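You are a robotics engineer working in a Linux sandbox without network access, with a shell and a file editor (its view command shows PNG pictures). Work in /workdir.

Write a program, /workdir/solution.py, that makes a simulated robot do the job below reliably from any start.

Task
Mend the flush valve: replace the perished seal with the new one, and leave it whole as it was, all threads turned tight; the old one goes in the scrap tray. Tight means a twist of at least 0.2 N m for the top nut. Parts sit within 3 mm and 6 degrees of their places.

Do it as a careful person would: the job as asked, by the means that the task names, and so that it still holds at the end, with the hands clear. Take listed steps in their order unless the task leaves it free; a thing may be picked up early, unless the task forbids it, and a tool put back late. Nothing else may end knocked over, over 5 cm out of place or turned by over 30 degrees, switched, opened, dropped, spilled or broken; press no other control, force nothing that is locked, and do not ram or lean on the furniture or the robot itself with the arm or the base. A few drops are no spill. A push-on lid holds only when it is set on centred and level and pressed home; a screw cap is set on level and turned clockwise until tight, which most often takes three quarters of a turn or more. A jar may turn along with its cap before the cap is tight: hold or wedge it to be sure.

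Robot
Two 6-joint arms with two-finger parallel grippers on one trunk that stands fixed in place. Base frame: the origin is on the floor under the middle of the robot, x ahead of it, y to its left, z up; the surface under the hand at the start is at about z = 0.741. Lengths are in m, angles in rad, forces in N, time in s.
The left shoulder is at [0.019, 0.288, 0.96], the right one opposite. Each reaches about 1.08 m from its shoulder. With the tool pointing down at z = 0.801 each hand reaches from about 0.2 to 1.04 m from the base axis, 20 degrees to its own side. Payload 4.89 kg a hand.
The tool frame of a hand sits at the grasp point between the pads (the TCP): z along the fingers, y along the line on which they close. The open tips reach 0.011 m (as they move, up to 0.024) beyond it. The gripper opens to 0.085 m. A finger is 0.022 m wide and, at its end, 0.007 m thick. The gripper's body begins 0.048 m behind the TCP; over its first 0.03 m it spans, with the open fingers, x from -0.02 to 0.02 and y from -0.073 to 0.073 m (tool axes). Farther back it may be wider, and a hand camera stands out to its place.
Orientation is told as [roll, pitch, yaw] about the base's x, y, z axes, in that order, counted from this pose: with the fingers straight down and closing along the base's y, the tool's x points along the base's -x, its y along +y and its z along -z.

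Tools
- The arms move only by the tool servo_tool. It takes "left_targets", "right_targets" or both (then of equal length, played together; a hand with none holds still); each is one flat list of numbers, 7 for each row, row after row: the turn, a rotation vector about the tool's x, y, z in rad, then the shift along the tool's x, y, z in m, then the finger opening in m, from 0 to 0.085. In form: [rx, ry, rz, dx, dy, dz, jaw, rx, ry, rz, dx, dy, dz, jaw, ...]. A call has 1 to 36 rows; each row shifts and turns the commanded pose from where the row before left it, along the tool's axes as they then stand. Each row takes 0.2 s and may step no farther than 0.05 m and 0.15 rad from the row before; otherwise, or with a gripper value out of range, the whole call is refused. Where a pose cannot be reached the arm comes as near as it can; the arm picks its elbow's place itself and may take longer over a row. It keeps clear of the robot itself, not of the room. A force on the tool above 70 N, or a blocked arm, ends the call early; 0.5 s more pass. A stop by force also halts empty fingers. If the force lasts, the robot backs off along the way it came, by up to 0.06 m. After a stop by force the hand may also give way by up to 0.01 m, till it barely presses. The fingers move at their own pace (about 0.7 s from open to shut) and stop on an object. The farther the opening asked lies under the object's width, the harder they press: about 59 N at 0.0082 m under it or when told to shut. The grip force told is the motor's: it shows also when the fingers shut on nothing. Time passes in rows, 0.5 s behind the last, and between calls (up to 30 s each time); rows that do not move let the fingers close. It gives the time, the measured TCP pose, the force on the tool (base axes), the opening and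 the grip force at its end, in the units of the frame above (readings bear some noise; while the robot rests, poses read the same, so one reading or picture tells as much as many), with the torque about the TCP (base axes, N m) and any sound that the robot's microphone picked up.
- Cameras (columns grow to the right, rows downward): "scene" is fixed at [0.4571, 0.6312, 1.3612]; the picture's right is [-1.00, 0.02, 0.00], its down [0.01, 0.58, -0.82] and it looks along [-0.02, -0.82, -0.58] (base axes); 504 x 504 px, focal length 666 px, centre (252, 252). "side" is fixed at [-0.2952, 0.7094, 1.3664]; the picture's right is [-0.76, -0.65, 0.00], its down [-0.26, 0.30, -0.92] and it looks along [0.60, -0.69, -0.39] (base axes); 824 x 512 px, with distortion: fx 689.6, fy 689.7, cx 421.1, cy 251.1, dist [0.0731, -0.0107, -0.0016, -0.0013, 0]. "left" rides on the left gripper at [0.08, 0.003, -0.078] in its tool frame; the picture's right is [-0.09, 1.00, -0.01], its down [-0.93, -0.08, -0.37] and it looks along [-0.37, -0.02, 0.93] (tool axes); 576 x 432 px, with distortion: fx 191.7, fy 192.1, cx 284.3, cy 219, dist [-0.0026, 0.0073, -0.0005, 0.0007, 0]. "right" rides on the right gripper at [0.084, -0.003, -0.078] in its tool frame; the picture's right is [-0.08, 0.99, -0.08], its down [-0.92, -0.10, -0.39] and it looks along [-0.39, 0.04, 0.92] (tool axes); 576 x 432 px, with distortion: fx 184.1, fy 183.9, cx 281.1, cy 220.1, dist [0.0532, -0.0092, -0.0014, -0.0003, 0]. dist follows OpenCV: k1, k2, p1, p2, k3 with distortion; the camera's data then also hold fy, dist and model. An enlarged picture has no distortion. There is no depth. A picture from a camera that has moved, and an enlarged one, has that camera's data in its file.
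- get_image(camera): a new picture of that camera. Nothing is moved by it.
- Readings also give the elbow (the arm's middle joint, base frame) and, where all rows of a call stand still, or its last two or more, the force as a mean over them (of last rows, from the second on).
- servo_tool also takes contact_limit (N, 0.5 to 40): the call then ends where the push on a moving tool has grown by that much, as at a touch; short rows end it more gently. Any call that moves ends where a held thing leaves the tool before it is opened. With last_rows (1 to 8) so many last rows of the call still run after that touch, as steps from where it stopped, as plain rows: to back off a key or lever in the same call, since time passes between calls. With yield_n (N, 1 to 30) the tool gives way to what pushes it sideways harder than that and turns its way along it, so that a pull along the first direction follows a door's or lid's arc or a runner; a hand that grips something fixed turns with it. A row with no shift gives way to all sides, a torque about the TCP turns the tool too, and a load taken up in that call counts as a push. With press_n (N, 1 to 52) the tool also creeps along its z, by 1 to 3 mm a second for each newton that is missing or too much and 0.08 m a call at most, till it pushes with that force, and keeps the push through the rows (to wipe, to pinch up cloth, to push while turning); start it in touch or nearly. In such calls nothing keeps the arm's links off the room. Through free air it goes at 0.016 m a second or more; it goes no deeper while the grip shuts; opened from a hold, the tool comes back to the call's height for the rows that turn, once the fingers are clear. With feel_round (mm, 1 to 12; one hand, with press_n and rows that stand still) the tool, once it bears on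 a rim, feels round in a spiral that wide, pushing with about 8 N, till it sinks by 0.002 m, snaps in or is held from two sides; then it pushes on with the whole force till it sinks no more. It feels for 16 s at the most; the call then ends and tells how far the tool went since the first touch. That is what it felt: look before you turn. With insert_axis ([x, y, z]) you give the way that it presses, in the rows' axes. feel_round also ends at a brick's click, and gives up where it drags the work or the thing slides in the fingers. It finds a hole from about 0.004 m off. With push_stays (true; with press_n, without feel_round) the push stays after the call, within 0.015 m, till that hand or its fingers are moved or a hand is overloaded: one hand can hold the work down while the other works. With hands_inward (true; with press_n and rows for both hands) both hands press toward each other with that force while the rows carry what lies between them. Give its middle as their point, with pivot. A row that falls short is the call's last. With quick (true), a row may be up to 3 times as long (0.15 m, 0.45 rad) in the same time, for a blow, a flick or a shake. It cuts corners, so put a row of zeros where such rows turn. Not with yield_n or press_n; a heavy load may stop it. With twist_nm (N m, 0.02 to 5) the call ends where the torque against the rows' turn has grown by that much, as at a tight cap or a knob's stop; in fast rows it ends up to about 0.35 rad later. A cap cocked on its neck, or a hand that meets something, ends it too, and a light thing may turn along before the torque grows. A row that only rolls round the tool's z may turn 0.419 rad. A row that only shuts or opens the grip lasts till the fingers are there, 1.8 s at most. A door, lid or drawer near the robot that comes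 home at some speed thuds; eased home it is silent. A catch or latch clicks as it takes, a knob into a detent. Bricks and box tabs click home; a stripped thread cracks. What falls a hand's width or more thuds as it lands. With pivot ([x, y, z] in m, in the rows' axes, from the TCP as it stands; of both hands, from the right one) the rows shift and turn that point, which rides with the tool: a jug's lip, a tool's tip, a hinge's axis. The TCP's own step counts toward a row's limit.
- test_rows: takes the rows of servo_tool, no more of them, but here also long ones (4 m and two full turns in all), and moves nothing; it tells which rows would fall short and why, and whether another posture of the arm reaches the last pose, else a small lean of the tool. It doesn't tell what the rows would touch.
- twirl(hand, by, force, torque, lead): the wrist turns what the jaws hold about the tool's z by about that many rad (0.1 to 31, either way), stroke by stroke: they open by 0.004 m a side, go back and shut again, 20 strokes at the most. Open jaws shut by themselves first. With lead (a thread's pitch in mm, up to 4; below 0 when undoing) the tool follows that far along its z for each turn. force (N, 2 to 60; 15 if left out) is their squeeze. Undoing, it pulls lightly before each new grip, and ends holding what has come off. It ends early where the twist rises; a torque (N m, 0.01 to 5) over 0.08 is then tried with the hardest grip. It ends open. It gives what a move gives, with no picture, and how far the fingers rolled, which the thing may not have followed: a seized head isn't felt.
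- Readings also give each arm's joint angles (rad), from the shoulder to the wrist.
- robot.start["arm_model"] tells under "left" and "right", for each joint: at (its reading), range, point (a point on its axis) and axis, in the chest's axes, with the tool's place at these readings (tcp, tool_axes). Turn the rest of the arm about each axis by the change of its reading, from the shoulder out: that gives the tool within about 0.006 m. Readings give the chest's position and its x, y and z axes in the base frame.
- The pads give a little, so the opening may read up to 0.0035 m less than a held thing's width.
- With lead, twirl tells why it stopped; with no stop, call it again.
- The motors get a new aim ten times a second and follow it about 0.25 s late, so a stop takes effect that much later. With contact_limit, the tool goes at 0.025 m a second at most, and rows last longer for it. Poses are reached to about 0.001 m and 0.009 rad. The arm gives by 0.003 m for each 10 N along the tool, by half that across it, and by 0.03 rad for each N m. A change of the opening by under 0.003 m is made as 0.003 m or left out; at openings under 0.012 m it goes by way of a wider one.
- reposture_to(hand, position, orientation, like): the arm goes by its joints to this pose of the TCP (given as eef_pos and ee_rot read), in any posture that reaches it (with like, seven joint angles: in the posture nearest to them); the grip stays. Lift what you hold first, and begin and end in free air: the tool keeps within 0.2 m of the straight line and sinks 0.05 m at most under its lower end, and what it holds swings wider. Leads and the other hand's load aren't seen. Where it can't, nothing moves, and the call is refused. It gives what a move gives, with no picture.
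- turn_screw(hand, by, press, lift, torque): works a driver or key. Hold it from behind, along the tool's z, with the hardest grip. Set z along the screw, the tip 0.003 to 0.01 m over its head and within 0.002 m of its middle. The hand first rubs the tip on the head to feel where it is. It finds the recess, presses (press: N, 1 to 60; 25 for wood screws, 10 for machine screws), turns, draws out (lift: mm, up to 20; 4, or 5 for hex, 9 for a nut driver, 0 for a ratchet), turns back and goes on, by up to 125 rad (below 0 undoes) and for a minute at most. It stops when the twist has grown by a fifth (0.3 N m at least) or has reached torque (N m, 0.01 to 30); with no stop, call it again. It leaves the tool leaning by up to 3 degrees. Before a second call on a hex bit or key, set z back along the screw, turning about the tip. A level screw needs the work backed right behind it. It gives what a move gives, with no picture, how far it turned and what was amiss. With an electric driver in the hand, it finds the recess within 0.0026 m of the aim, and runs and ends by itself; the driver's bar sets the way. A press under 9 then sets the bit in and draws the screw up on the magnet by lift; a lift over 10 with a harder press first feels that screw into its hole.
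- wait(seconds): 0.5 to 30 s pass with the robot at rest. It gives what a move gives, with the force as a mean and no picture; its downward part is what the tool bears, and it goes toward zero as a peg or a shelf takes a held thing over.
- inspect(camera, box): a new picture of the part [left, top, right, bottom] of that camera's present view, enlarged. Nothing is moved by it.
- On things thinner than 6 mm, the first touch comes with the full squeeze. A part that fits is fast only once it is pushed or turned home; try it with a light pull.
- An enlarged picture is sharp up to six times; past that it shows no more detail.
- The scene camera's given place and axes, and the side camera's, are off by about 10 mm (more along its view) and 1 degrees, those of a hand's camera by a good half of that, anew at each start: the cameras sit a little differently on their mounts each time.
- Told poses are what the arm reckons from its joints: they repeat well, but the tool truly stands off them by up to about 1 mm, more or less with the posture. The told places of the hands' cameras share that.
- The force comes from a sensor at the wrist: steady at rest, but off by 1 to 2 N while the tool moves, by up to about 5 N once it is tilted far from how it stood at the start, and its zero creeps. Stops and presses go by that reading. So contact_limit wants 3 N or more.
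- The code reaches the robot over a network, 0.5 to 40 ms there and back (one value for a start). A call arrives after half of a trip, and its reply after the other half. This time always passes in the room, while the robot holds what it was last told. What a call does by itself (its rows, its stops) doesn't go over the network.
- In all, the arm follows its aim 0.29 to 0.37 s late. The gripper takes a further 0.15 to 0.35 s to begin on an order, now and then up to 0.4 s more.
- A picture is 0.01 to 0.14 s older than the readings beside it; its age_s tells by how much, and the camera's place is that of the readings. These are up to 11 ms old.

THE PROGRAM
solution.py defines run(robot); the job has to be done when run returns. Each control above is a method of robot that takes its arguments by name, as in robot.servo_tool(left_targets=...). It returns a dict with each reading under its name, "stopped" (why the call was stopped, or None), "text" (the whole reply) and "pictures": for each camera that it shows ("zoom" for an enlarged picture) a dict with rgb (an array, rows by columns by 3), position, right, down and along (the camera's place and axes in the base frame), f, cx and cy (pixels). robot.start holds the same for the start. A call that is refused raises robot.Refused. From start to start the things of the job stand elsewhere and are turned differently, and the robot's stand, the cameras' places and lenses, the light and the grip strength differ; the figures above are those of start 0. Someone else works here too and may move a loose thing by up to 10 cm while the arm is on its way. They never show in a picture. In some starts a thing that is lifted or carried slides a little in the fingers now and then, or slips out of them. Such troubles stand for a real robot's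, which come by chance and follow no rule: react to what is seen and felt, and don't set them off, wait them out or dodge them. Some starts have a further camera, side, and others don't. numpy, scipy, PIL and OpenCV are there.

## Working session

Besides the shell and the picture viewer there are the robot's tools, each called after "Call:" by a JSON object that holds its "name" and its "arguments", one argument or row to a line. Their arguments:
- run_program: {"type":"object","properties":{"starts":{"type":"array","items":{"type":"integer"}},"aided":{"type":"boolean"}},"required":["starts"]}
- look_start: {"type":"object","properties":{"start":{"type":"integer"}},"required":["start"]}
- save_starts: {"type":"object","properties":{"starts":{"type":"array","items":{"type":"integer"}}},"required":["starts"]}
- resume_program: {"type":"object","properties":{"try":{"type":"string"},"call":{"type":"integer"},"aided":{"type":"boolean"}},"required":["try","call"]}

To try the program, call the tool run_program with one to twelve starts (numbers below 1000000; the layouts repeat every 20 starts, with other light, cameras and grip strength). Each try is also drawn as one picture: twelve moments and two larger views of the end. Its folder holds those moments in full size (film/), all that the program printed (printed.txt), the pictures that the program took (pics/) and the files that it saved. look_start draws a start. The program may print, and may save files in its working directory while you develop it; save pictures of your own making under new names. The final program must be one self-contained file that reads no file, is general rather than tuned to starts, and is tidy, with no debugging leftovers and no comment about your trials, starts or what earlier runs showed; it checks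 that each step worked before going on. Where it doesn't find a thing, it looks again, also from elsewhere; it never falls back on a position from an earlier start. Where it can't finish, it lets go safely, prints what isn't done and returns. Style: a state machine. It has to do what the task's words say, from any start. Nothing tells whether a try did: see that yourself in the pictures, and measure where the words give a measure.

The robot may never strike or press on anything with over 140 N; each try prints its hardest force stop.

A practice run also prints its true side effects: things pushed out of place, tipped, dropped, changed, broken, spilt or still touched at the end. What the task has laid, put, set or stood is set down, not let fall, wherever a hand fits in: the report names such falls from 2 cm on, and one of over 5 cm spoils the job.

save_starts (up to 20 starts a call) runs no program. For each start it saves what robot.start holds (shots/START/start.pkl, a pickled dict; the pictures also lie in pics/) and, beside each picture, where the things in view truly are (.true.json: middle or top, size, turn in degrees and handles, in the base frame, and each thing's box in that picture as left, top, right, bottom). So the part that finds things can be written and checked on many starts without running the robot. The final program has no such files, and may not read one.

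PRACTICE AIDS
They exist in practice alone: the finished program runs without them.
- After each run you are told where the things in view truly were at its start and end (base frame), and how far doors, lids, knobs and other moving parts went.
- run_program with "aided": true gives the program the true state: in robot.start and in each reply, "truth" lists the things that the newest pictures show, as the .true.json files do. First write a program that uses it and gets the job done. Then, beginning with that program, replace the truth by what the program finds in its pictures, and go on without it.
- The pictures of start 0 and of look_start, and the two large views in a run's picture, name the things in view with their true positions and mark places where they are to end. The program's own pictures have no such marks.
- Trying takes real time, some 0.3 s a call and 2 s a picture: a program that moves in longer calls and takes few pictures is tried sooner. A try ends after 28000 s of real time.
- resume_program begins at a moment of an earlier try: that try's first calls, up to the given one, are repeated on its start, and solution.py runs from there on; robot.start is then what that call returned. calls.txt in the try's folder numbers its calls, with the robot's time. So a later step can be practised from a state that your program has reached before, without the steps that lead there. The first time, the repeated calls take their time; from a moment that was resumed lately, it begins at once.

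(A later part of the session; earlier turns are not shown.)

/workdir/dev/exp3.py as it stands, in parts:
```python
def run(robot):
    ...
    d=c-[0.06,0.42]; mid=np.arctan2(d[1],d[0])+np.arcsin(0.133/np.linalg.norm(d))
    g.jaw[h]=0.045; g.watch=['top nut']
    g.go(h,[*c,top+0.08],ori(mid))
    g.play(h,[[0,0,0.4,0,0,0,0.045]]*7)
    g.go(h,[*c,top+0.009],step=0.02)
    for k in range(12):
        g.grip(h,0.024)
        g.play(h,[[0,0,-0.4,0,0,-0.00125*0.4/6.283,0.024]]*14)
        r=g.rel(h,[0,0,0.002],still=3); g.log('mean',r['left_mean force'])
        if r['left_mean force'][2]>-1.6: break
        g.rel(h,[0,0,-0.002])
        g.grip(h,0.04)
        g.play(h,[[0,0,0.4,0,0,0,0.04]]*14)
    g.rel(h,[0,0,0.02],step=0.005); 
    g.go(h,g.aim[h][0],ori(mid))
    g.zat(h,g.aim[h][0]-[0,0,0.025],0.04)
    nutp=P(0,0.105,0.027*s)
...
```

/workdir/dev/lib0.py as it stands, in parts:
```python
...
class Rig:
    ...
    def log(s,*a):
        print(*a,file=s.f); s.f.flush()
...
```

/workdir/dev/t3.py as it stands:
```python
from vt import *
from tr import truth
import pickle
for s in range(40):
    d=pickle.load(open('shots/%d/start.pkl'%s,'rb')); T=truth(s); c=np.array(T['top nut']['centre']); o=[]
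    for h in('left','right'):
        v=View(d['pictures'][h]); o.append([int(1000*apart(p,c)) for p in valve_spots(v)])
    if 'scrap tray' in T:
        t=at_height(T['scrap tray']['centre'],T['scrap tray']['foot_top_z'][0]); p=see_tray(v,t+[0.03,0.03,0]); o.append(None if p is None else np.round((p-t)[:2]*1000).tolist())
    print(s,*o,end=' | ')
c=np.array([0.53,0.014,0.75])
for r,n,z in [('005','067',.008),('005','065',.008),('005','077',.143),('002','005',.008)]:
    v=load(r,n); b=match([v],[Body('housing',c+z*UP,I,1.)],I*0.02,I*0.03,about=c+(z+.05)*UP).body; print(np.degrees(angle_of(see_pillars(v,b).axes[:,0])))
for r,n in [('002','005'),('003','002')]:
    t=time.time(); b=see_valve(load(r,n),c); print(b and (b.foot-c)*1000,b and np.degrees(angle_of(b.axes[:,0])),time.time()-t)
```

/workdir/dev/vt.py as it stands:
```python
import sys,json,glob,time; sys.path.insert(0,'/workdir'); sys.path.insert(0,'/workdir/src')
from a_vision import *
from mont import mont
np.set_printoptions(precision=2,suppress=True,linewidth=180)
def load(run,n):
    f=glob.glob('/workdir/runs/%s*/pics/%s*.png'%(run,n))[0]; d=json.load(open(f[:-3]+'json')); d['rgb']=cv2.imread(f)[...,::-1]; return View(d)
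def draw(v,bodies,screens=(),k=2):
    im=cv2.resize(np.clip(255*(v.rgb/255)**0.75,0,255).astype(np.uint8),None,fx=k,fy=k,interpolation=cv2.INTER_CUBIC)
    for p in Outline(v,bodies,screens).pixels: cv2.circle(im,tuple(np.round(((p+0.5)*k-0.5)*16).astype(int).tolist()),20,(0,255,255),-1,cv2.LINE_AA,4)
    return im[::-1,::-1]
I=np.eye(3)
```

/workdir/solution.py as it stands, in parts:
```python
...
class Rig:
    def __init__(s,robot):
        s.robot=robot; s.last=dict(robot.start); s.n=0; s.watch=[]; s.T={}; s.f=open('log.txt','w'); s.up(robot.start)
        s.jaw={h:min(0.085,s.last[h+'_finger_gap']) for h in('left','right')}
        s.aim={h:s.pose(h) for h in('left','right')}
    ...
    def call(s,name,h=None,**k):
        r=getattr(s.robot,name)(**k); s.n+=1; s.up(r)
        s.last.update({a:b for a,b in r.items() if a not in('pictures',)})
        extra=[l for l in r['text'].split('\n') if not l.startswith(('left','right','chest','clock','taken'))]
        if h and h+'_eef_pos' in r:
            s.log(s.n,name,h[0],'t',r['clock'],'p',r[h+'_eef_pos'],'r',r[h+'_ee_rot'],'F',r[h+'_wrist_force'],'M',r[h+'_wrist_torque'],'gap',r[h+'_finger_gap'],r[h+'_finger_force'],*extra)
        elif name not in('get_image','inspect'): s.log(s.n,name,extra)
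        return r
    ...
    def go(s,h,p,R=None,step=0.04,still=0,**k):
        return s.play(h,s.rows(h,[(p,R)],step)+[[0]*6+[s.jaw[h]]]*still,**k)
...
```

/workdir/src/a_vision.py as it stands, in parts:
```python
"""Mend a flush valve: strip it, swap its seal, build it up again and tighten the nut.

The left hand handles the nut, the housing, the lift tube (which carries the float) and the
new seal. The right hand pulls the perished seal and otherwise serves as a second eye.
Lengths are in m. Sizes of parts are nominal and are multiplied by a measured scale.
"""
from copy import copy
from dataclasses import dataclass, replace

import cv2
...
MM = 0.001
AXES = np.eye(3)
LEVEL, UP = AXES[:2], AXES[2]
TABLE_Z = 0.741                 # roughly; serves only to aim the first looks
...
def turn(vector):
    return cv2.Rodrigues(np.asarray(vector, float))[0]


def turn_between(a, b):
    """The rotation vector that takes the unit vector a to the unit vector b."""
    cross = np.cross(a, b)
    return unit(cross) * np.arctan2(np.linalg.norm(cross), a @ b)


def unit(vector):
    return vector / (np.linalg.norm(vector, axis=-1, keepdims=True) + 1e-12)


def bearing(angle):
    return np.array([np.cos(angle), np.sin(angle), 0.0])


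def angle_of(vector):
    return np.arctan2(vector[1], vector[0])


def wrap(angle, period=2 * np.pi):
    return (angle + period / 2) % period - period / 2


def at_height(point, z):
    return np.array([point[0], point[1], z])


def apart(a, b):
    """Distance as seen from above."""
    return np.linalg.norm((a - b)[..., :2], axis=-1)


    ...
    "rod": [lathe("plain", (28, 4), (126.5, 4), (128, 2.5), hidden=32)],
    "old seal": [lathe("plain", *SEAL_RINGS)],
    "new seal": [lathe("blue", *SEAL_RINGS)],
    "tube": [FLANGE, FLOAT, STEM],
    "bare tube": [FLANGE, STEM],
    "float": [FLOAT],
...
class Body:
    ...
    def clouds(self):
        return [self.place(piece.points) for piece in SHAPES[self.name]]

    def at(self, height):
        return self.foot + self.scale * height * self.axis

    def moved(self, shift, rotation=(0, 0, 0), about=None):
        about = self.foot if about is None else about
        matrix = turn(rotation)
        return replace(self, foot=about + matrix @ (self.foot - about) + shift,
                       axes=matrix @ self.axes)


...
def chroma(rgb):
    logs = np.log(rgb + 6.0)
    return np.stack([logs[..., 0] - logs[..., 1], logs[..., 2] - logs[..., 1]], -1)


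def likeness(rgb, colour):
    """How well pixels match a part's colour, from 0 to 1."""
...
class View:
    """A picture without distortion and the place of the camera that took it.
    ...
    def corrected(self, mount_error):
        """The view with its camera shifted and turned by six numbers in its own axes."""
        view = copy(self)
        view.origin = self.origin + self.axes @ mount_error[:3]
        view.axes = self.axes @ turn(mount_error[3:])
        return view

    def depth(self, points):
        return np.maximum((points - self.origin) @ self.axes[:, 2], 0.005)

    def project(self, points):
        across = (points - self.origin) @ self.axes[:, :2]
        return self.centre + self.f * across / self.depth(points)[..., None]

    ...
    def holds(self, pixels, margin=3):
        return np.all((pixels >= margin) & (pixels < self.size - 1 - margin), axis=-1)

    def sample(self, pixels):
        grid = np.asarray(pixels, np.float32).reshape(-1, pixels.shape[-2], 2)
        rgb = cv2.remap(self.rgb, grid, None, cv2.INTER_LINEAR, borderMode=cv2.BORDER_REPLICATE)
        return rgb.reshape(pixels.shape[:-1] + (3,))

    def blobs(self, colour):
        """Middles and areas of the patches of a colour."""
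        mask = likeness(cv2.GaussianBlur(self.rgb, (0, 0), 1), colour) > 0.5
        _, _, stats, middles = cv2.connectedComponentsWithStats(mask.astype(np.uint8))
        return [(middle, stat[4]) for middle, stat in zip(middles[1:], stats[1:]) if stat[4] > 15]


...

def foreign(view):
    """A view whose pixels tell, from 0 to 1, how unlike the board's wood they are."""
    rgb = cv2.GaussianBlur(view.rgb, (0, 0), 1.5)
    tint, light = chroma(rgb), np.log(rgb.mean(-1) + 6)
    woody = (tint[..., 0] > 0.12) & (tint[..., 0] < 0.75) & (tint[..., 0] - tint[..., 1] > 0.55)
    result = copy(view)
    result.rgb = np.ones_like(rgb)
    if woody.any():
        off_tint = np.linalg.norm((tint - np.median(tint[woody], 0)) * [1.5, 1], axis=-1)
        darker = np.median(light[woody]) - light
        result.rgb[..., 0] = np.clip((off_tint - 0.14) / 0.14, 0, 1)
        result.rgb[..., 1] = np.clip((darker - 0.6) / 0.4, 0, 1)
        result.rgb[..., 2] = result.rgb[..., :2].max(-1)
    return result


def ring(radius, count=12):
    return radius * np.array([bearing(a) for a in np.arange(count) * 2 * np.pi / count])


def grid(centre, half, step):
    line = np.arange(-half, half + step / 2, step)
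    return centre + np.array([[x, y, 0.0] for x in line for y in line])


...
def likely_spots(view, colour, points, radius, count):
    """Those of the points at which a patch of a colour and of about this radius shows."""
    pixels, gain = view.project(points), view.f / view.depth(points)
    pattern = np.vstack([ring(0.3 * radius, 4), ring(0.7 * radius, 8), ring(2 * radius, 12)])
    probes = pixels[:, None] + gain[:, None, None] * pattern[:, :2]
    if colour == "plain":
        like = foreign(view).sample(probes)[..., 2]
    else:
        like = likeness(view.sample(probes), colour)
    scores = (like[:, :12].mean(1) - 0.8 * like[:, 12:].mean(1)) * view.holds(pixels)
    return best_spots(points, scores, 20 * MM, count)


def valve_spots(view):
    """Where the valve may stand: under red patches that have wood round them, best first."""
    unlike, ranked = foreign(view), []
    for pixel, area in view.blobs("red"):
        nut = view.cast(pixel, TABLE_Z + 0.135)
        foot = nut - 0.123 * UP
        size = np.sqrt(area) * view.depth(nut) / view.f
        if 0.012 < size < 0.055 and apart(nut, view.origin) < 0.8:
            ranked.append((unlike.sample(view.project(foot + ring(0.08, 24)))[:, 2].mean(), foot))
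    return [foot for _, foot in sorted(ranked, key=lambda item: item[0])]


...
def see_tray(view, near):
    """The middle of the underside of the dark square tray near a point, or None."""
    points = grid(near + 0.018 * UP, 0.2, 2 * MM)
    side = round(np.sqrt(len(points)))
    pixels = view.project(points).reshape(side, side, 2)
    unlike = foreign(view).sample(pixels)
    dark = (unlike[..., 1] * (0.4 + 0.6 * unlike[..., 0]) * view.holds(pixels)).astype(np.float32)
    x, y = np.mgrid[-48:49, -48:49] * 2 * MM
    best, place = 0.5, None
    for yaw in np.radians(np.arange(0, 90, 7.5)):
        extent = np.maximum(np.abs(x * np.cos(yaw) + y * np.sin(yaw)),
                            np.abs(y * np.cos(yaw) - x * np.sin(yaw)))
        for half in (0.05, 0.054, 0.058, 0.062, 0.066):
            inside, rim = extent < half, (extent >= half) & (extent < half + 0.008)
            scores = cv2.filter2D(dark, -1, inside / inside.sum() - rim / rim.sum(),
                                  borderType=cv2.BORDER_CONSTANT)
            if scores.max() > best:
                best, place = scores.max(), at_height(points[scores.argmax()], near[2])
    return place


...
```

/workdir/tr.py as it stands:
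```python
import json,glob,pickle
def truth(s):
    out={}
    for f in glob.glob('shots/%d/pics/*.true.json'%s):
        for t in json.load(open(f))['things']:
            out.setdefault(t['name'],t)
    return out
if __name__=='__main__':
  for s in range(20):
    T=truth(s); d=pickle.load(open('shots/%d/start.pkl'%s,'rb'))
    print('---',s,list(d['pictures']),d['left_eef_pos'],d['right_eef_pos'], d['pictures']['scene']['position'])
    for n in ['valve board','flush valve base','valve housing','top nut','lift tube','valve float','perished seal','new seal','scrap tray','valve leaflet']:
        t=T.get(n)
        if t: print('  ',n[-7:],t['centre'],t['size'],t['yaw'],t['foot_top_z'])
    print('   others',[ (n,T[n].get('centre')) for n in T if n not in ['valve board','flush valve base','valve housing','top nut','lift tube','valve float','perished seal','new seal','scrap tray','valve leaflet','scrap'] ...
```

View /workdir/pics/a.png

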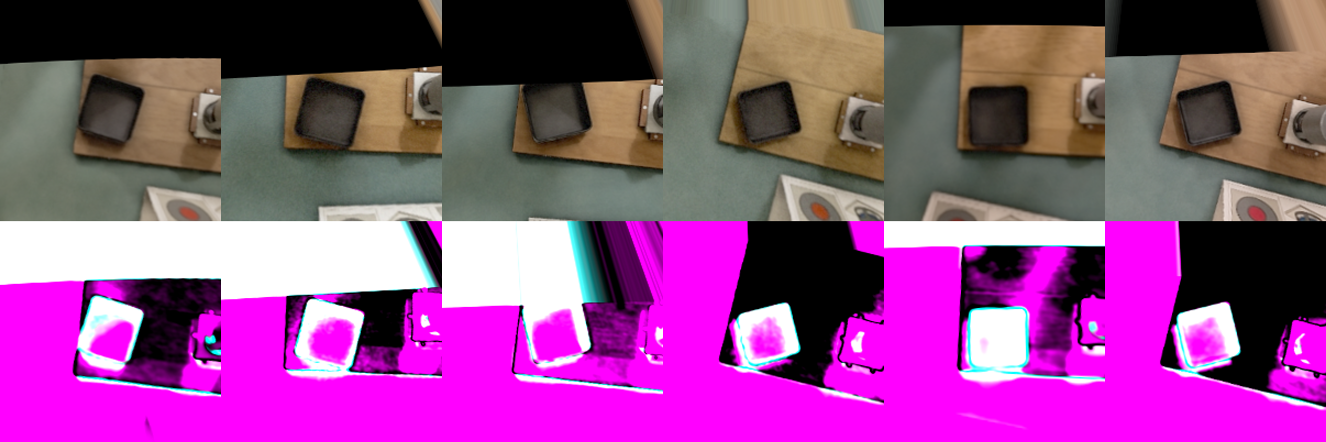

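```bash
cd /workdir && python - <<'EOF'
s=open('src/a_vision.py').read()
i=s.index('def foreign(view)'); j=s.index('def ring(')
s=s[:i]+'''def foreign(view, area):
    """A view that tells, from 0 to 1, how far each pixel is off-tint, dark, or either.

    The measure is the board's wood, as it shows at the points of an area.
    """
    result = copy(view)
    rgb = cv2.GaussianBlur(view.rgb, (0, 0), 1.5)
    result.rgb = np.dstack([chroma(rgb), np.log(rgb.mean(-1) + 6)])
    pixels = view.project(area)
    probes = result.sample(pixels[::1 + len(pixels) // 2000])
    woody = (probes[:, 0] > 0.12) & (probes[:, 0] < 0.75) & (probes[:, 0] - probes[:, 1] > 0.5)
    off = result.rgb - np.median(probes[woody] if woody.any() else probes, 0)
    off_tint = (np.linalg.norm(off[..., :2] * [1.5, 1], axis=-1) - 0.16) / 0.14
    dark = -off[..., 2] - 0.6
    result.rgb = np.clip(np.dstack([off_tint, dark, np.maximum(off_tint, 2 * dark)]), 0, 1)
    return result


'''+s[j:]
s=s.replace('like = foreign(view).sample','like = foreign(view, points).sample')
s=s.replace('''    unlike, ranked = foreign(view), []
''','''    ranked = []
''')
s=s.replace('''            ranked.append((unlike.sample(view.project(foot + ring(0.08, 24)))[:, 2].mean(), foot))
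''','''            around = foot + ring(0.08, 24)
            ranked.append((foreign(view, around).sample(view.project(around))[:, 2].mean(), foot))
''')
s=s.replace('''    off = result.rgb - np.median(probes[woody] if woody.any() else probes, 0)
''','''    off = result.rgb - (np.median(probes[woody], 0) if woody.any() else np.inf)
''')
i=s.index('    unlike = foreign(view).sample(pixels)'); j=s.index('            if scores.max() > best')
s=s[:i]+'''    unlike = foreign(view, points).sample(pixels)
    dark = np.where(view.holds(pixels, 8), unlike[..., 1], 0.4)
    x, y = np.mgrid[-52:53, -52:53] * 2 * MM
    best, place = 0.33, None
    for yaw in np.radians(np.arange(0, 90, 6)):
        extent = np.maximum(np.abs(x * np.cos(yaw) + y * np.sin(yaw)),
                            np.abs(y * np.cos(yaw) - x * np.sin(yaw)))
        for half in (0.048, 0.052, 0.056, 0.06, 0.064):
            rim, outside = (np.abs(extent - half + shift) < 0.004 for shift in (0.004, -0.005))
            scores = cv2.filter2D(dark, -1, rim / rim.sum() - outside / outside.sum())
'''+s[j:]
s=s.replace('points = grid(near + 0.018 * UP, 0.2, 2 * MM)','points = grid(near + 0.022 * UP, 0.2, 2 * MM)')
open('src/a_vision.py','w').write(s)
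EOF
sed -i 's/see_pillars(v,b)/see_pillars([v],b)/' dev/t3.py; time python dev/t3.py
```

```text
0 [9, 306, 220] [9, 230, 351, 316] [6.0, -2.0] | 1 [136, 109] [5, 531, 240, 156, 412, 244, 253] [-4.0, -2.0] | 2 [6, 141, 167, 171, 187, 259] [7, 196, 179, 131, 186] [2.0, 6.0] | 3 [7, 166, 192, 169] [9, 213, 133] [2.0, -2.0] | 4 [12, 140] [5, 187, 162, 216] [0.0, 2.0] | 5 [13, 208, 126, 184, 219] [22, 199, 420, 402] None | 6 [2, 119, 205, 183, 217] [24, 197, 196] [10.0, -14.0] | 7 [6, 244, 200] [12, 263, 227] [0.0, -8.0] | 8 [4, 258, 229, 292, 290] [13, 90, 327, 258, 313, 305] [24.0, 0.0] | 9 [4, 200, 135, 213, 208] [24, 461, 305, 231] [-6.0, -2.0] | 10 [11, 167, 207, 240] [4, 131, 243, 229] [10.0, 6.0] | 11 [15, 224, 208, 260, 265] [12, 377, 281, 216, 277, 275] [10.0, -6.0] | 12 [20, 182, 230] [172, 285] | 13 [13, 232, 148, 217, 233] [5, 129, 123, 355] [0.0, -4.0] | 14 [16, 212, 253, 196, 259] [3, 277, 920] [-2.0, 2.0] | 15 [4, 159, 199, 203, 228] [11, 191, 175, 226] [-2.0, 4.0] | 16 [18, 162, 198] [5, 176, 650, 267, 235, 219] [4.0, -2.0] | 17 [4, 178, 203, 229, 228] [1, 185, 262, 247, 237] [0.0, 4.0] | 18 [186, 233, 255, 236] [6, 218] [-2.0, -2.0] | 19 [2, 199] [15, 455, 390, 271, 201, 255, 247] None | 20 [14, 299] [986, 288, 367, 320, 241, 896] [4.0, 10.0] | 21 [] [148, 217, 474, 230, 240] [-10.0, 6.0] | 22 [13, 108, 219] [7, 188, 140] [2.0, 6.0] | 23 [17, 167, 160, 193, 195] [8, 217, 187, 128, 180] [-2.0, -2.0] | 24 [4, 158, 212, 240] [230] [4.0, 4.0] | 25 [21, 136, 212, 190, 223] [7, 201, 453] [8.0, -10.0] | 26 [8, 205, 129, 189, 221] [16, 195, 171, 404, 194, 211] [14.0, -18.0] | 27 [19, 207, 169] [15, 195, 302, 990] [6.0, -6.0] | 28 [1, 249, 221, 282, 282] [16, 103, 312, 331, 255, 300] [20.0, -8.0] | 29 [2, 148, 202, 217, 211] [17, 182, 231, 283, 248] [4.0, -4.0] | 30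 [150, 177, 208] [7, 124, 231] | 31 [7, 302, 239, 216, 267, 270] [550, 424, 297, 229, 279, 273] None | 32 [10, 144, 261] [29, 571, 315, 198, 283, 263] [-2.0, -4.0] | 33 [3, 202, 227, 195] [123, 126, 14, 370] [-2.0, 0.0] | 34 [8, 207, 204, 248, 258] [3, 261, 196, 264, 265] [4.0, 2.0] | 35 [6, 163, 211, 214] [5, 197, 182, 381] [-4.0, -2.0] | 36 [13, 161, 204, 199] [3, 172, 266, 214] [-6.0, 6.0] | 37 [4, 193, 243, 243] [4, 186, 267, 252, 244] [2.0, 2.0] | 38 [23, 178, 204] [3, 234, 189, 249] [2.0, -10.0] | 39 [11, 207, 201, 232, 243] [6, 406, 266, 194, 964, 245] [-2.0, 0.0] | -41.11136643949541
-40.95594125762067
-41.499860668330484
-42.14121318993624
[ 3.36 -8.48 13.26] 2.773844863838969 0.5851354598999023
[-2.57  4.33 -4.87] 3.1283261835469323 0.5406270027160645Traceback (most recent call last):
  File "<stdin>", line 33, in <module>
ValueError: substring not found

real	0m11.845s
user	0m12.262s
sys	0m0.954s
```

```bash
cd /workdir && python - <<'EOF'
s=open('src/a_vision.py').read()
i=s.index('def foreign(view)'); j=s.index('def ring(')
s=s[:i]+'''def foreign(rgb):
    """How far off-tint and how dark (0 to 1) pixels are, beside the wood that is among them."""
    tint, light = chroma(rgb), np.log(rgb.mean(-1) + 6)
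    woody = (tint[..., 0] > 0.12) & (tint[..., 0] < 0.75) & (tint[..., 0] - tint[..., 1] > 0.5)
    if not woody.any():
        return np.ones_like(light), np.ones_like(light)
    off_tint = np.linalg.norm((tint - np.median(tint[woody], 0)) * [1.5, 1], axis=-1)
    darker = np.median(light[woody]) - light
    return np.clip((off_tint - 0.16) / 0.14, 0, 1), np.clip(darker - 0.6, 0, 1)


'''+s[j:]
s=s.replace('''        like = foreign(view).sample(probes)[..., 2]
    else:
        like = likeness(view.sample(probes), colour)
    scores = (like[:, :12].mean(1) - 0.8 * like[:, 12:].mean(1)) * view.holds(pixels)
''','''        like = np.maximum(*foreign(rgb))
    else:
        like = likeness(rgb, colour)
    scores = like[:, :12].mean(1) - 0.8 * like[:, 12:].mean(1)
''')
s=s.replace('''    pixels, gain = view.project(points), view.f / view.depth(points)
''','''    points = points[view.holds(view.project(points))]
    if not len(points):
        return []
    pixels, gain = view.project(points), view.f / view.depth(points)
''')
s=s.replace('''    probes = pixels[:, None] + gain[:, None, None] * pattern[:, :2]
''','''    rgb = view.blurred().sample(pixels[:, None] + gain[:, None, None] * pattern[:, :2])
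''')
s=s.replace('''    unlike, ranked = foreign(view), []
''','''    ranked = []
''')
s=s.replace('''            ranked.append((unlike.sample(view.project(foot + ring(0.08, 24)))[:, 2].mean(), foot))
''','''            red, blue = chroma(view.blurred().sample(view.project(foot + ring(0.08, 24)))).T
            ranked.append((-np.percentile(np.minimum(red, -blue), 35), foot))
''')
i=s.index('    unlike = foreign(view).sample(pixels)'); j=s.index('            if scores.max() > best')
s=s[:i]+'''    dark = np.where(view.holds(pixels, 8), foreign(view.blurred().sample(pixels))[1], 0.4)
    x, y = np.mgrid[-52:53, -52:53] * 2 * MM
    best, place = 0.33, None
    for yaw in np.radians(np.arange(0, 90, 6)):
        extent = np.maximum(np.abs(x * np.cos(yaw) + y * np.sin(yaw)),
                            np.abs(y * np.cos(yaw) - x * np.sin(yaw)))
        for half in (0.048, 0.052, 0.056, 0.06, 0.064):
            rim, outside = (np.abs(extent - half + shift) < 0.004 for shift in (0.004, -0.005))
            scores = cv2.filter2D(dark, -1, rim / rim.sum() - outside / outside.sum())
'''+s[j:]
s=s.replace('points = grid(near + 0.018 * UP, 0.2, 2 * MM)','points = grid(near + 0.022 * UP, 0.2, 2 * MM)')
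s=s.replace('''    def depth(self, points):
''','''    def blurred(self):
        view = copy(self)
        view.rgb = cv2.GaussianBlur(self.rgb, (0, 0), 1)
        return view

    def depth(self, points):
''')
s=s.replace('likeness(cv2.GaussianBlur(self.rgb, (0, 0), 1), colour)','likeness(self.blurred().rgb, colour)')
open('src/a_vision.py','w').write(s)
EOF
sed -i 's/for p in valve_spots(v)\])/for p in valve_spots(v)][:2])/' dev/t3.py; time python dev/t3.py
```

```text
0 [9, 306] [9, 316] [0.0, -2.0] | 1 [109, 136] [5, 156] [-8.0, -4.0] | 2 [6, 167] [7, 131] [2.0, 6.0] | 3 [7, 169] [9, 133] [0.0, -2.0] | 4 [12, 140] [5, 187] [-2.0, 0.0] | 5 [13, 208] [22, 402] [-6.0, 0.0] | 6 [2, 119] [24, 196] [8.0, -12.0] | 7 [6, 200] [12, 227] [-2.0, -8.0] | 8 [4, 290] [13, 90] [10.0, 6.0] | 9 [4, 200] [24, 231] [-12.0, 2.0] | 10 [11, 207] [4, 131] [12.0, 10.0] | 11 [15, 265] [12, 275] [12.0, -4.0] | 12 [20, 230] [172, 285] | 13 [13, 232] [5, 123] [-4.0, -4.0] | 14 [16, 259] [920, 3] [-2.0, 2.0] | 15 [4, 159] [11, 226] [-4.0, 6.0] | 16 [18, 162] [5, 650] [-4.0, -4.0] | 17 [4, 178] [1, 237] [0.0, 6.0] | 18 [255, 236] [6, 218] [-6.0, 0.0] | 19 [2, 199] [15, 247] [4.0, -4.0] | 20 [14, 299] [986, 288] [2.0, 8.0] | 21 [] [148, 240] [-14.0, 6.0] | 22 [13, 108] [7, 140] [4.0, 6.0] | 23 [17, 160] [8, 128] [-4.0, -2.0] | 24 [4, 158] [230] [0.0, 4.0] | 25 [21, 212] [7, 201] [10.0, -4.0] | 26 [8, 129] [16, 211] [10.0, -16.0] | 27 [19, 169] [990, 15] [4.0, -8.0] | 28 [1, 282] [16, 103] [8.0, -4.0] | 29 [2, 202] [17, 182] [0.0, 6.0] | 30 [177, 150] [7, 124] | 31 [7, 270] [550, 279] [6.0, 8.0] | 32 [10, 144] [29, 571] [-6.0, -6.0] | 33 [3, 227] [14, 126] [-4.0, 0.0] | 34 [8, 258] [3, 265] [2.0, 2.0] | 35 [6, 163] [5, 182] [-4.0, -2.0] | 36 [13, 161] [3, 214] [-4.0, 4.0] | 37 [4, 243] [4, 244] [2.0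, 4.0] | 38 [23, 178] [3, 249] [-4.0, -8.0] | 39 [11, 243] [964, 6] [-6.0, -2.0] | -41.11136643949541
-40.95594125762067
-41.499860668330484
-42.14121318993624
[ 3.36 -8.48 13.26] 2.773844863838969 0.592275857925415
[-2.57  4.33 -4.87] 3.1283261835469323 0.539116382598877
real	0m10.402s
user	0m11.403s
sys	0m0.474s
```

```bash
cd /workdir && sed -i 's/apart(nut, view.origin) < 0.8/apart(nut, view.origin) < 0.6/' src/a_vision.py && cat > src/b_hand.py <<'EOF'


# ---------------------------------------------------------------- hands

WIDE = 0.085                    # the jaws' widest opening
SQUEEZE = 0.012                 # how far under a part's width the jaws are sent
GIVE = 0.35 * MM                # how far the arm gives for each newton
WRIST_OFFSET = 0.133            # how far the wrist stands beside the arm's plane
MAX_ROWS = 36


class Setback(Exception):
    """A step did not work out."""


def attitude(heading, lean):
    """Tool axes for fingers that lean from the vertical towards a heading, camera underneath."""
    return turn(heading * UP) @ turn([0, -lean, 0]) @ np.diag([-1.0, 1.0, -1.0])


def tip_reach(gap):
    """How far the fingertips reach beyond the TCP."""
    return np.sqrt(0.0575 ** 2 - (gap / 2 - 0.0055) ** 2) - 0.033


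@dataclass(frozen=True, eq=False)
class Pose:
    point: np.ndarray
    axes: np.ndarray

    @property
    def heading(self):
        return wrap(angle_of(self.axes[:, 1]) - np.pi / 2)

    @property
    def lean(self):
        return np.arcsin(self.axes[:, 2] @ bearing(self.heading))

    def place(self, points):
        return self.point + points @ self.axes.T

    def shifted(self, shift):
        return Pose(self.point + shift, self.axes)

    def raised(self, height):
        return self.shifted(height * UP)


class Hand:
    """One arm with its gripper and camera.

    `aim` is the commanded pose, `load` the held body in the tool's frame, and `bias` the shift
    from this arm's own reckoning to the frame that both hands share.
    """

    def __init__(self, robot, side):
        self.robot, self.side = robot, side
        self.sign = 1 if side == "left" else -1
        self.shoulder = np.array(robot.start["arm_model"][side]["point"][0])
        self.readings = robot.start
        self.bias, self.mount_error = np.zeros(3), np.zeros(6)
        self.aim = self.first_pose = self.pose
        self.first_view = View(robot.start["pictures"][side])
        self.jaw, self.load, self.tare = WIDE, None, 0.0

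    def reading(self, name):
        return np.array(self.readings[f"{self.side}_{name}"], float)

    @property
    def pose(self):
        axes = Rotation.from_euler("xyz", self.reading("ee_rot")).as_matrix() @ attitude(0, 0)
        return Pose(self.reading("eef_pos") + self.bias, axes)

    @property
    def gap(self):
        return float(self.reading("finger_gap"))

    @property
    def push(self):
        """How hard the hand presses down, in N."""
        steady = f"{self.side}_mean force" in self.readings
        return self.reading("mean force" if steady else "wrist_force")[2] - self.tare

    @property
    def twist(self):
        """How hard the hand twists clockwise, in N m."""
        return self.reading("wrist_torque")[2]

    @property
    def held(self):
        pose = self.pose
        return replace(self.load, foot=pose.place(self.load.foot), axes=pose.axes @ self.load.axes)

    @held.setter
    def held(self, body):
        pose = self.pose
        self.load = replace(body, foot=(body.foot - pose.point) @ pose.axes,
                            axes=pose.axes.T @ body.axes)

    def bringing(self, foot, heading):
        """The pose of this heading that holds the load upright with its foot at a point."""
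        axes = attitude(heading, self.pose.lean)
        axes = turn(turn_between(axes @ self.load.axis, UP)) @ axes
        return Pose(foot - axes @ self.load.foot, axes)

    def neutral(self, point):
        """The heading at which the wrist is in the middle of its range."""
        side = np.arcsin(WRIST_OFFSET / max(apart(point, self.shoulder), 0.2))
        return angle_of(point - self.shoulder) + self.sign * side

    def look(self, points=None, margin=0.01):
        """A new view, enlarged so that it just shows the points if there are any."""
        if points is None:
            picture = self.robot.get_image(camera=self.side)["pictures"][self.side]
        else:
            box = self.frame(np.vstack(points), margin)
            picture = self.robot.inspect(camera=self.side, box=box)["pictures"]["zoom"]
        view = View(picture).corrected(self.mount_error)
        view.origin += self.bias
        return view

    def frame(self, points, margin):
        """The box round some points in the camera's present picture."""
        view, pose = self.first_view.corrected(self.mount_error), self.pose
        carry = pose.axes @ self.first_pose.axes.T
        view.origin = pose.point + carry @ (view.origin - self.first_pose.point)
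        view.axes = carry @ view.axes
        pixels, pad = view.project(points), (margin * view.f / view.depth(points))[:, None]
        low = np.clip((pixels - pad).min(0), 0, view.size - 40)
        high = np.clip((pixels + pad).max(0), low + 40, view.size)
        return [int(edge) for edge in (*low, *high)]

    def fingers_before(self, view, point):
        """Point clouds of the fingers, but for one that a view shows behind a point."""
        half, tip, pose = self.gap / 2, tip_reach(self.gap), self.pose
        sections = (0.0115, 0.009, tip + MM), (0.0115, 0.016, tip - 0.037), (0.02, 0.04, -0.055)
        finger = np.array([[x * width, half + y * thickness, z] for width, thickness, z in sections
                           for x in (-1, 1) for y in (0, 1)])
        beside = unit(view.origin - point) @ pose.axes[:, 1]
        return [pose.place(finger * [1, side, 1]) for side in (-1, 1) if side * beside > -0.5]

    def path(self, goals, step, angle=0.14):
        """Poses in small steps from the aim through the goals, within the wrist's range."""
        poses = [self.aim]
        for goal in goals:
            start = poses[-1]
            before, after = (self.neutral(p.point) + wrap(p.heading - self.neutral(p.point))
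                             for p in (start, goal))
            swing, shift = (after - before) * UP, goal.point - start.point
            tip = Rotation.from_matrix((turn(swing) @ start.axes).T @ goal.axes).as_rotvec()
            rotation = np.linalg.norm(swing + start.axes @ tip)
            count = 1 + int(max(np.linalg.norm(shift) / step, rotation / angle))
            poses += [Pose(start.point + t * shift, turn(t * swing) @ start.axes @ turn(t * tip))
                      for t in np.arange(1, count + 1) / count]
        return poses[1:]

    def targets(self, path):
        rows = [[*Rotation.from_matrix(a.axes.T @ b.axes).as_rotvec(),
                 *(b.point - a.point) @ a.axes, self.jaw] for a, b in zip([self.aim, *path], path)]
        return {f"{self.side}_targets": np.round(rows, 7).ravel().tolist()}

    def reaches(self, *goals):
        reply = self.robot.test_rows(**self.targets(self.path(goals, 0.3, 0.8)))
        return "fall short" not in reply["text"]

    def follow(self, path, rest=0, **limit):
        """Follow a path and rest for some rows. Tells whether the limit ended it early."""
        path = path + path[-1:] * rest
        for first in range(0, len(path), MAX_ROWS):
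            stretch = path[first:first + MAX_ROWS]
            self.readings = self.robot.servo_tool(**self.targets(stretch), **limit)
            stopped = self.readings["stopped"]
            self.aim = self.pose if stopped else stretch[-1]
            if stopped and "asked" not in stopped:
                raise Setback(f"the {self.side} hand was stopped: {stopped}")
            if self.load and not self.grips():
                raise Setback(f"the {self.load.name} left the fingers")
            if stopped:
                return True
        return False

    def move(self, *goals, step=0.04, rest=0):
        self.follow(self.path(goals, step), rest)

    def lift(self, height, step=0.008):
        self.move(self.aim.raised(height), step=step, rest=2)

    def settle(self, goal):
        """Go to a pose close by, making up for what the arm falls short of it."""
        for _ in range(2):
            self.aim = self.pose
            if (np.linalg.norm(self.aim.point - goal.point) < 0.5 * MM
                    and np.abs(self.aim.axes - goal.axes).max() < 0.007):
                return
            self.move(goal, step=0.015, rest=1)

    def feel(self, shift, force=4):
        """Shift the hand gently. Tells whether it touched something on the way."""
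        return self.follow(self.path([self.aim.shifted(shift)], 0.005), contact_limit=force)

    def roll(self, angle, about, rise=0.0, rest=0, **limit):
        """Roll the hand clockwise round a line through a point. Tells whether the limit ended it."""
        count, start = 1 + int(abs(angle) / 0.41), self.aim
        shares = np.arange(1, count + 1) / count
        turns = [turn(t * angle * start.axes[:, 2]) for t in shares]
        return self.follow([Pose(about + matrix @ (start.point - about) + t * rise * UP,
                                 matrix @ start.axes) for t, matrix in zip(shares, turns)],
                           rest, **limit)

    def press(self, force):
        """Press down with about this force on something that does not give way."""
        for _ in range(3):
            if abs(self.push - force) > 3:
                self.lift(np.clip((self.push - force) * GIVE, -0.012, 0.018), step=0.004)

    def set_jaw(self, opening):
        self.jaw = float(np.clip(opening, 0, WIDE))
        self.follow([self.aim])

    def grips(self):
        return self.gap > self.jaw + 0.004

    def shut(self, width):
        """Grip something of this width hard."""
        self.tare += self.push
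        self.set_jaw(width - SQUEEZE)
        if abs(self.gap - width) > 0.0035:
            raise Setback(f"the {self.side} fingers shut to {self.gap:.3f} m, not {width:.3f} m")

    def let_go(self, opening):
        self.load = None
        self.set_jaw(opening)
EOF
cat > src/c_job.py <<'EOF'


# ---------------------------------------------------------------- the bench

@dataclass(frozen=True)
class Kind:
    """How a part is made and how it is held."""
    colour: str
    radius: float
    height: float
    seat: float             # height of its foot over the valve's foot
    width: float            # where the fingers grip it
    opening: float          # of the jaws on their way to it
    lean: float             # of the hand
    hold: float             # height of the held point over its foot
    depth: tuple            # where that point lies in the tool's frame


KINDS = {
    "nut": Kind("red", 0.015, 0.018, 0.118, 0.0295, 0.045, 0.0, 0.003, (0, 0, 0.0237)),
    "housing": Kind("plain", 0.037, 0.11, 0.008, 0.074, WIDE, 0.58, 0.066, (0, 0, 0)),
    "tube": Kind("green", 0.025, 0.068, 0.028, 0.022, 0.045, 0.58, 0.058, (0, 0, 0.012)),
    "old seal": Kind("plain", 0.028, 0.006, 0.022, 0.055, 0.072, 0.58, 0.003, (0.002, 0, 0.013)),
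    "new seal": Kind("blue", 0.028, 0.006, 0.022, 0.055, 0.072, 0.58, 0.003, (0.002, 0, 0.013)),
}
ROD_TOP, ROD_WIDTH = 0.128, 0.008
PITCH = 1.25 * MM / (2 * np.pi)     # of the thread, per radian
TRAY_FLOOR = 0.004
STROKE = 5.2                        # of the wrist, in rad
TIGHT = 0.35                        # N m, with a margin over the 0.2 N m asked for

# Headings in rad, inward from the board's x axis: for handling, watching and from the side.
HANDY, WATCHING, SIDEWAYS = 0.7, 0.85, 1.45

# Looks that calibrate a camera: heading, lean, distance back from the valve, height over it.
CALIBRATION_LOOKS = [(0.85, 0.75, 0.15, 0.21), (0.5, 0.58, 0.03, 0.2), (1.5, 0.58, 0.03, 0.2),
                     (2.1, 0.0, 0.03, 0.2), (-0.7, 0.0, 0.03, 0.2), (0.0, 0.4, 0.07, 0.23)]


class Bench:
    """What is known of the things on the board, and the skills to look at and handle them."""

    def __init__(self, robot):
        self.left, self.right = self.hands = Hand(robot, "left"), Hand(robot, "right")
        self.base = None            # the valve's plate; its axes are those of the board
        self.parts = {}             # where each part was last seen or left
        self.tray = None
        self.board_view = None

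    # -- places

    def site(self, x, y, z=0.0):
        return self.base.foot + self.base.axes @ [x, y, z]

    def heading(self, hand, inward):
        return angle_of(self.base.axes[:, 0]) - hand.sign * inward

    def seated(self, name):
        return replace(self.base, name=name, foot=self.base.at(KINDS[name].seat))

    @property
    def rod_top(self):
        return self.base.at(ROD_TOP)

    def on_rod(self, body):
        return apart(body.foot, self.base.foot) < 0.01 and body.foot[2] < self.rod_top[2]

    def stance(self, hand, target, inward, lean, back, height):
        """A pose that faces a target from some way back, at a height over the board."""
        heading = self.heading(hand, inward)
        point = at_height(target, self.base.foot[2] + height) - back * bearing(heading)
        return Pose(point, attitude(heading, lean))

    def grasp(self, body, heading):
        kind = KINDS[body.name]
        axes = attitude(heading, kind.lean)
        pose = Pose(body.at(kind.hold) - axes @ kind.depth, axes)
        lowest = pose.place(np.array([0.011, 0, tip_reach(kind.width * body.scale)]))[2]
        return pose.raised(max(0.0, self.ground(body.foot) + MM - lowest))

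    def in_tray(self, point):
        return self.tray is not None and apart(point, self.tray) < 0.04

    def ground(self, point):
        """The height of what lies under a point."""
        return min(point[2], self.base.foot[2] + TRAY_FLOOR * self.in_tray(point))

    def obstacles(self, but):
        """Middle of the top and radius of each thing, but for those at one place."""
        things = [(self.base.at(0.136), 0.037), (self.base.at(0.012), 0.07)]
        things += [(body.at(KINDS[name].height), KINDS[name].radius)
                   for name, body in self.parts.items() if not self.holder_of(name)]
        if self.tray is not None:
            things.append((self.tray + 0.025 * UP, 0.07))
        return [(top, radius) for top, radius in things if apart(top, but) > 0.5 * radius]

    def clearance(self, pose, opening, target):
        """How far the hand, as a few balls, keeps from everything but its target."""
        balls = np.array([[0.08, 0, -0.078, 0.025], [0, 0, -0.09, 0.04], [0, 0, -0.17, 0.055]]
                         + [[0, side * y, z, radius] for side in (-1, 1) for y, z, radius in
                            ((opening / 2, 0.01, 0.014), (opening / 2 + 0.01, -0.03, 0.02))])
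        middles = pose.place(balls[:, :3])
        return min((np.maximum(apart(middles, top) - radius, middles[:, 2] - top[2])
                    - balls[:, 3]).min() for top, radius in self.obstacles(target))

    def best_pose(self, hand, name, target, pose_at, inward=HANDY):
        """Of the poses for all headings, a clear one in reach whose heading is near `inward`."""
        ranked = []
        for change in np.arange(-12, 13) * 0.2:
            if abs(inward + change) < 1.75:
                pose = pose_at(self.heading(hand, inward + change))
                clear = self.clearance(pose, KINDS[name].opening, target)
                ranked.append((abs(change) + 200 * max(0.0, 0.012 - clear), pose))
        for _, pose in sorted(ranked, key=lambda item: item[0]):
            if hand.reaches(*self.route(hand, pose)):
                return pose
        raise Setback(f"the {hand.side} hand does not reach the place of the {name}")

    def bare_spot(self, name, wish):
        """A place on the bare board, near a wished one, with room for a part."""
        radius, view = KINDS[name].radius, self.board_view.blurred()
        spots = grid(self.base.place(np.array([*wish, 0])), 0.12, 0.01)
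        pixels = view.project(spots[:, None] + np.vstack([ring(radius / 2), ring(radius + 0.008)]))
        cluttered = np.where(view.holds(pixels), np.maximum(*foreign(view.sample(pixels))), 0.5)
        cost = apart(spots, spots.mean(0)) + 0.3 * cluttered.mean(1)
        for top, size in self.obstacles(np.zeros(3)):
            cost += 5 * np.maximum(0, size + radius + 0.02 - apart(spots, top))
        behind = (self.base.foot - spots) @ self.base.axes[:, 0]
        cost += 5 * np.maximum(0, 0.09 + radius - behind)
        return spots[cost.argmin()]

    # -- moving

    def holder_of(self, name):
        return next((hand for hand in self.hands if hand.load and hand.load.name == name), None)

    def route(self, hand, goal):
        """The way to a goal, over everything that stands on the board."""
        here = hand.aim
        if apart(here.point, goal.point) < 0.006 and np.abs(here.axes - goal.axes).max() < 0.1:
            return [goal]
        droop = hand.pose.point[2] - hand.held.foot[2] if hand.load else 0.0
        cruise = self.rod_top[2] + max(0.055, droop + 0.018)
        return [Pose(at_height(pose.point, cruise), pose.axes)
                for pose in (here, goal) if pose.point[2] < cruise - 0.002] + [goal]

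    def travel(self, hand, goal):
        hand.move(*self.route(hand, goal), rest=2)
        if np.linalg.norm(hand.pose.point - goal.point) > 0.015:
            raise Setback(f"the {hand.side} hand did not get where it was sent")

    def stand_by(self, hand):
        """Take a hand out of the other's way."""
        goal = self.stance(hand, self.site(-0.1, 0.3 * hand.sign), WATCHING, 0.3, 0.0, 0.27)
        if np.linalg.norm(hand.aim.point - goal.point) > 0.02:
            hand.move(*self.route(hand, goal))

    def make_room(self, hand):
        self.stand_by(self.right if hand is self.left else self.left)

    # -- looking

    def view_of(self, hand, body, slack):
        view = hand.look(body.clouds(), slack + 0.006)
        view.screens = [finger for each in self.hands if apart(each.pose.point, body.foot) < 0.05
                        for finger in each.fingers_before(view, body.foot)]
        return view

    def recognise(self, hand, guess, slack=0.012):
        """The part as it stands within some slack of a guess, or None."""
        view = self.view_of(hand, guess, slack)
        found = match([view], [guess], AXES * slack)
        foot = found.body.foot
        rest = self.seated(guess.name).foot[2] if self.on_rod(found.body) else self.base.foot[2]
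        if abs(foot[2] - rest) < 0.0025:
            resting = replace(found.body, foot=at_height(foot, rest))
            found = match([view], [resting], LEVEL * 0.004)
        if found.support < 0.6:
            return None
        return self.centred([view], found.body)

    @staticmethod
    def centred(views, body):
        """The body itself, or the tube's own middle: the float lies loose round it."""
        if body.name != "tube":
            return body
        bare = replace(body, name="bare tube")
        return replace(match(views, [bare], LEVEL * 0.003, rounds=2).body, name="tube")

    def lookouts(self, hand, target):
        """Take the hand to one place after another from which it sees round a target."""
        for look in ((HANDY, 0.3, 0.05, 0.23), (1.5, 0.2, 0.06, 0.28), (0.0, 0.2, 0.04, 0.28),
                     (HANDY, 0.3, 0.15, 0.35)):
            pose = self.stance(hand, target, *look)
            if hand.reaches(*self.route(hand, pose)):
                self.travel(hand, pose)
                yield hand.look()

    def search(self, hand, last):
        """Find a part that is not where it was last seen."""
        kind = KINDS[last.name]
        rise = 0.8 * kind.height * last.scale * UP
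        points = grid(self.base.foot + rise, 0.42, 0.005)
        points = points[(points - self.base.foot) @ self.base.axes[:, 0] < 0.13]
        for target in (last.foot, self.base.foot):
            for view in self.lookouts(hand, target):
                spots = likely_spots(view, kind.colour, points, kind.width / 2, 5)
                guesses = [replace(self.base, name=last.name, foot=spot - rise) for spot in spots]
                if apart(last.foot, self.base.foot) < 0.02:
                    guesses = [self.seated(last.name), last] + guesses
                for guess in guesses:
                    found = self.recognise(hand, guess, 0.02)
                    if found:
                        return replace(found, axes=self.upright(last).axes)
        raise Setback(f"the {last.name} is nowhere to be seen")

    @staticmethod
    def upright(body):
        return body.moved(0, turn_between(body.axis, UP))

    def find_tray(self, hand):
        known = [] if self.tray is None else [self.tray]
        for target in known + [self.site(0, -0.2), self.site(0, 0.2)]:
            for view in self.lookouts(hand, target):
                found = see_tray(view, target)
                if found is not None and apart(found, self.base.foot) > 0.09:
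                    self.tray = found
                    return
        raise Setback("the scrap tray is nowhere to be seen")

    def review_load(self, hand, views):
        """Measure anew how the load lies in the fingers."""
        pose, body = hand.pose, hand.held
        x, y, z = pose.axes.T
        pivot = body.at(KINDS[body.name].hold)
        for slack in (0.004, 0.014):
            found = match(views, [body], [slack * x, 0.002 * y, slack * z],
                          [20 * slack * y, 0.03 * bearing(pose.heading)], pivot)
            if found.support > 0.75:
                break
        if found.support < 0.5:
            raise Setback(f"the {body.name} does not show in the fingers")
        hand.held = self.centred(views, found.body)

    def check_base(self, hand):
        """See that the bare base still sits flat between its battens, and just where."""
        bodies = [self.base, replace(self.base, name="rod")]
        view = hand.look([*bodies[0].clouds(), *bodies[1].clouds()])
        found = match([view], bodies, AXES * 0.003, LEVEL * 0.03)
        if found.support < 0.6 or found.body.tilt > 0.04:
            raise Setback("the valve's base does not sit flat in its place")

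    # -- handling

    def approach(self, hand, name, inward=HANDY):
        """Bring the open fingers round a part, looking again on the way."""
        kind, part = KINDS[name], self.parts[name]
        hover = max(0.04, kind.height - kind.hold + 0.035)
        self.make_room(hand)
        hand.jaw = kind.opening
        for _ in range(4):
            pose = self.best_pose(hand, name, part.foot, partial(self.grasp, part), inward)
            self.travel(hand, pose.raised(hover))
            seen = self.recognise(hand, part)
            part = self.parts[name] = seen or self.search(hand, part)
            if seen:
                break
        else:
            raise Setback(f"the {name} does not show from close by")
        pose = self.grasp(part, pose.heading)
        hand.settle(pose.raised(hover))
        if hand.feel(-hover * UP) and hand.pose.point[2] > pose.point[2] + 0.003:
            raise Setback(f"the fingers met something on their way to the {name}")
        part = self.recognise(hand, part, 0.005)
        if not part:
            raise Setback(f"the {name} is not between the fingers")
        self.parts[name] = part
        hand.settle(self.grasp(part, pose.heading))

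    def pick(self, hand, name, inward=HANDY):
        if not hand.load:
            self.approach(hand, name, inward)
            hand.shut(KINDS[name].width * self.base.scale)
            hand.held = self.parts[name]

    def lift_off(self, hand):
        """Raise the load straight up until it clears the rod."""
        hand.lift(max(0.0, self.rod_top[2] + 0.018 - hand.held.foot[2]), step=0.012)

    def set_down(self, hand, spot, inward=HANDY):
        """Lower the load onto a spot until it, or the fingers, touch, and let go."""
        name = hand.load.name
        pose = self.best_pose(hand, name, spot, partial(hand.bringing, spot), inward)
        self.travel(hand, pose.raised(0.045))
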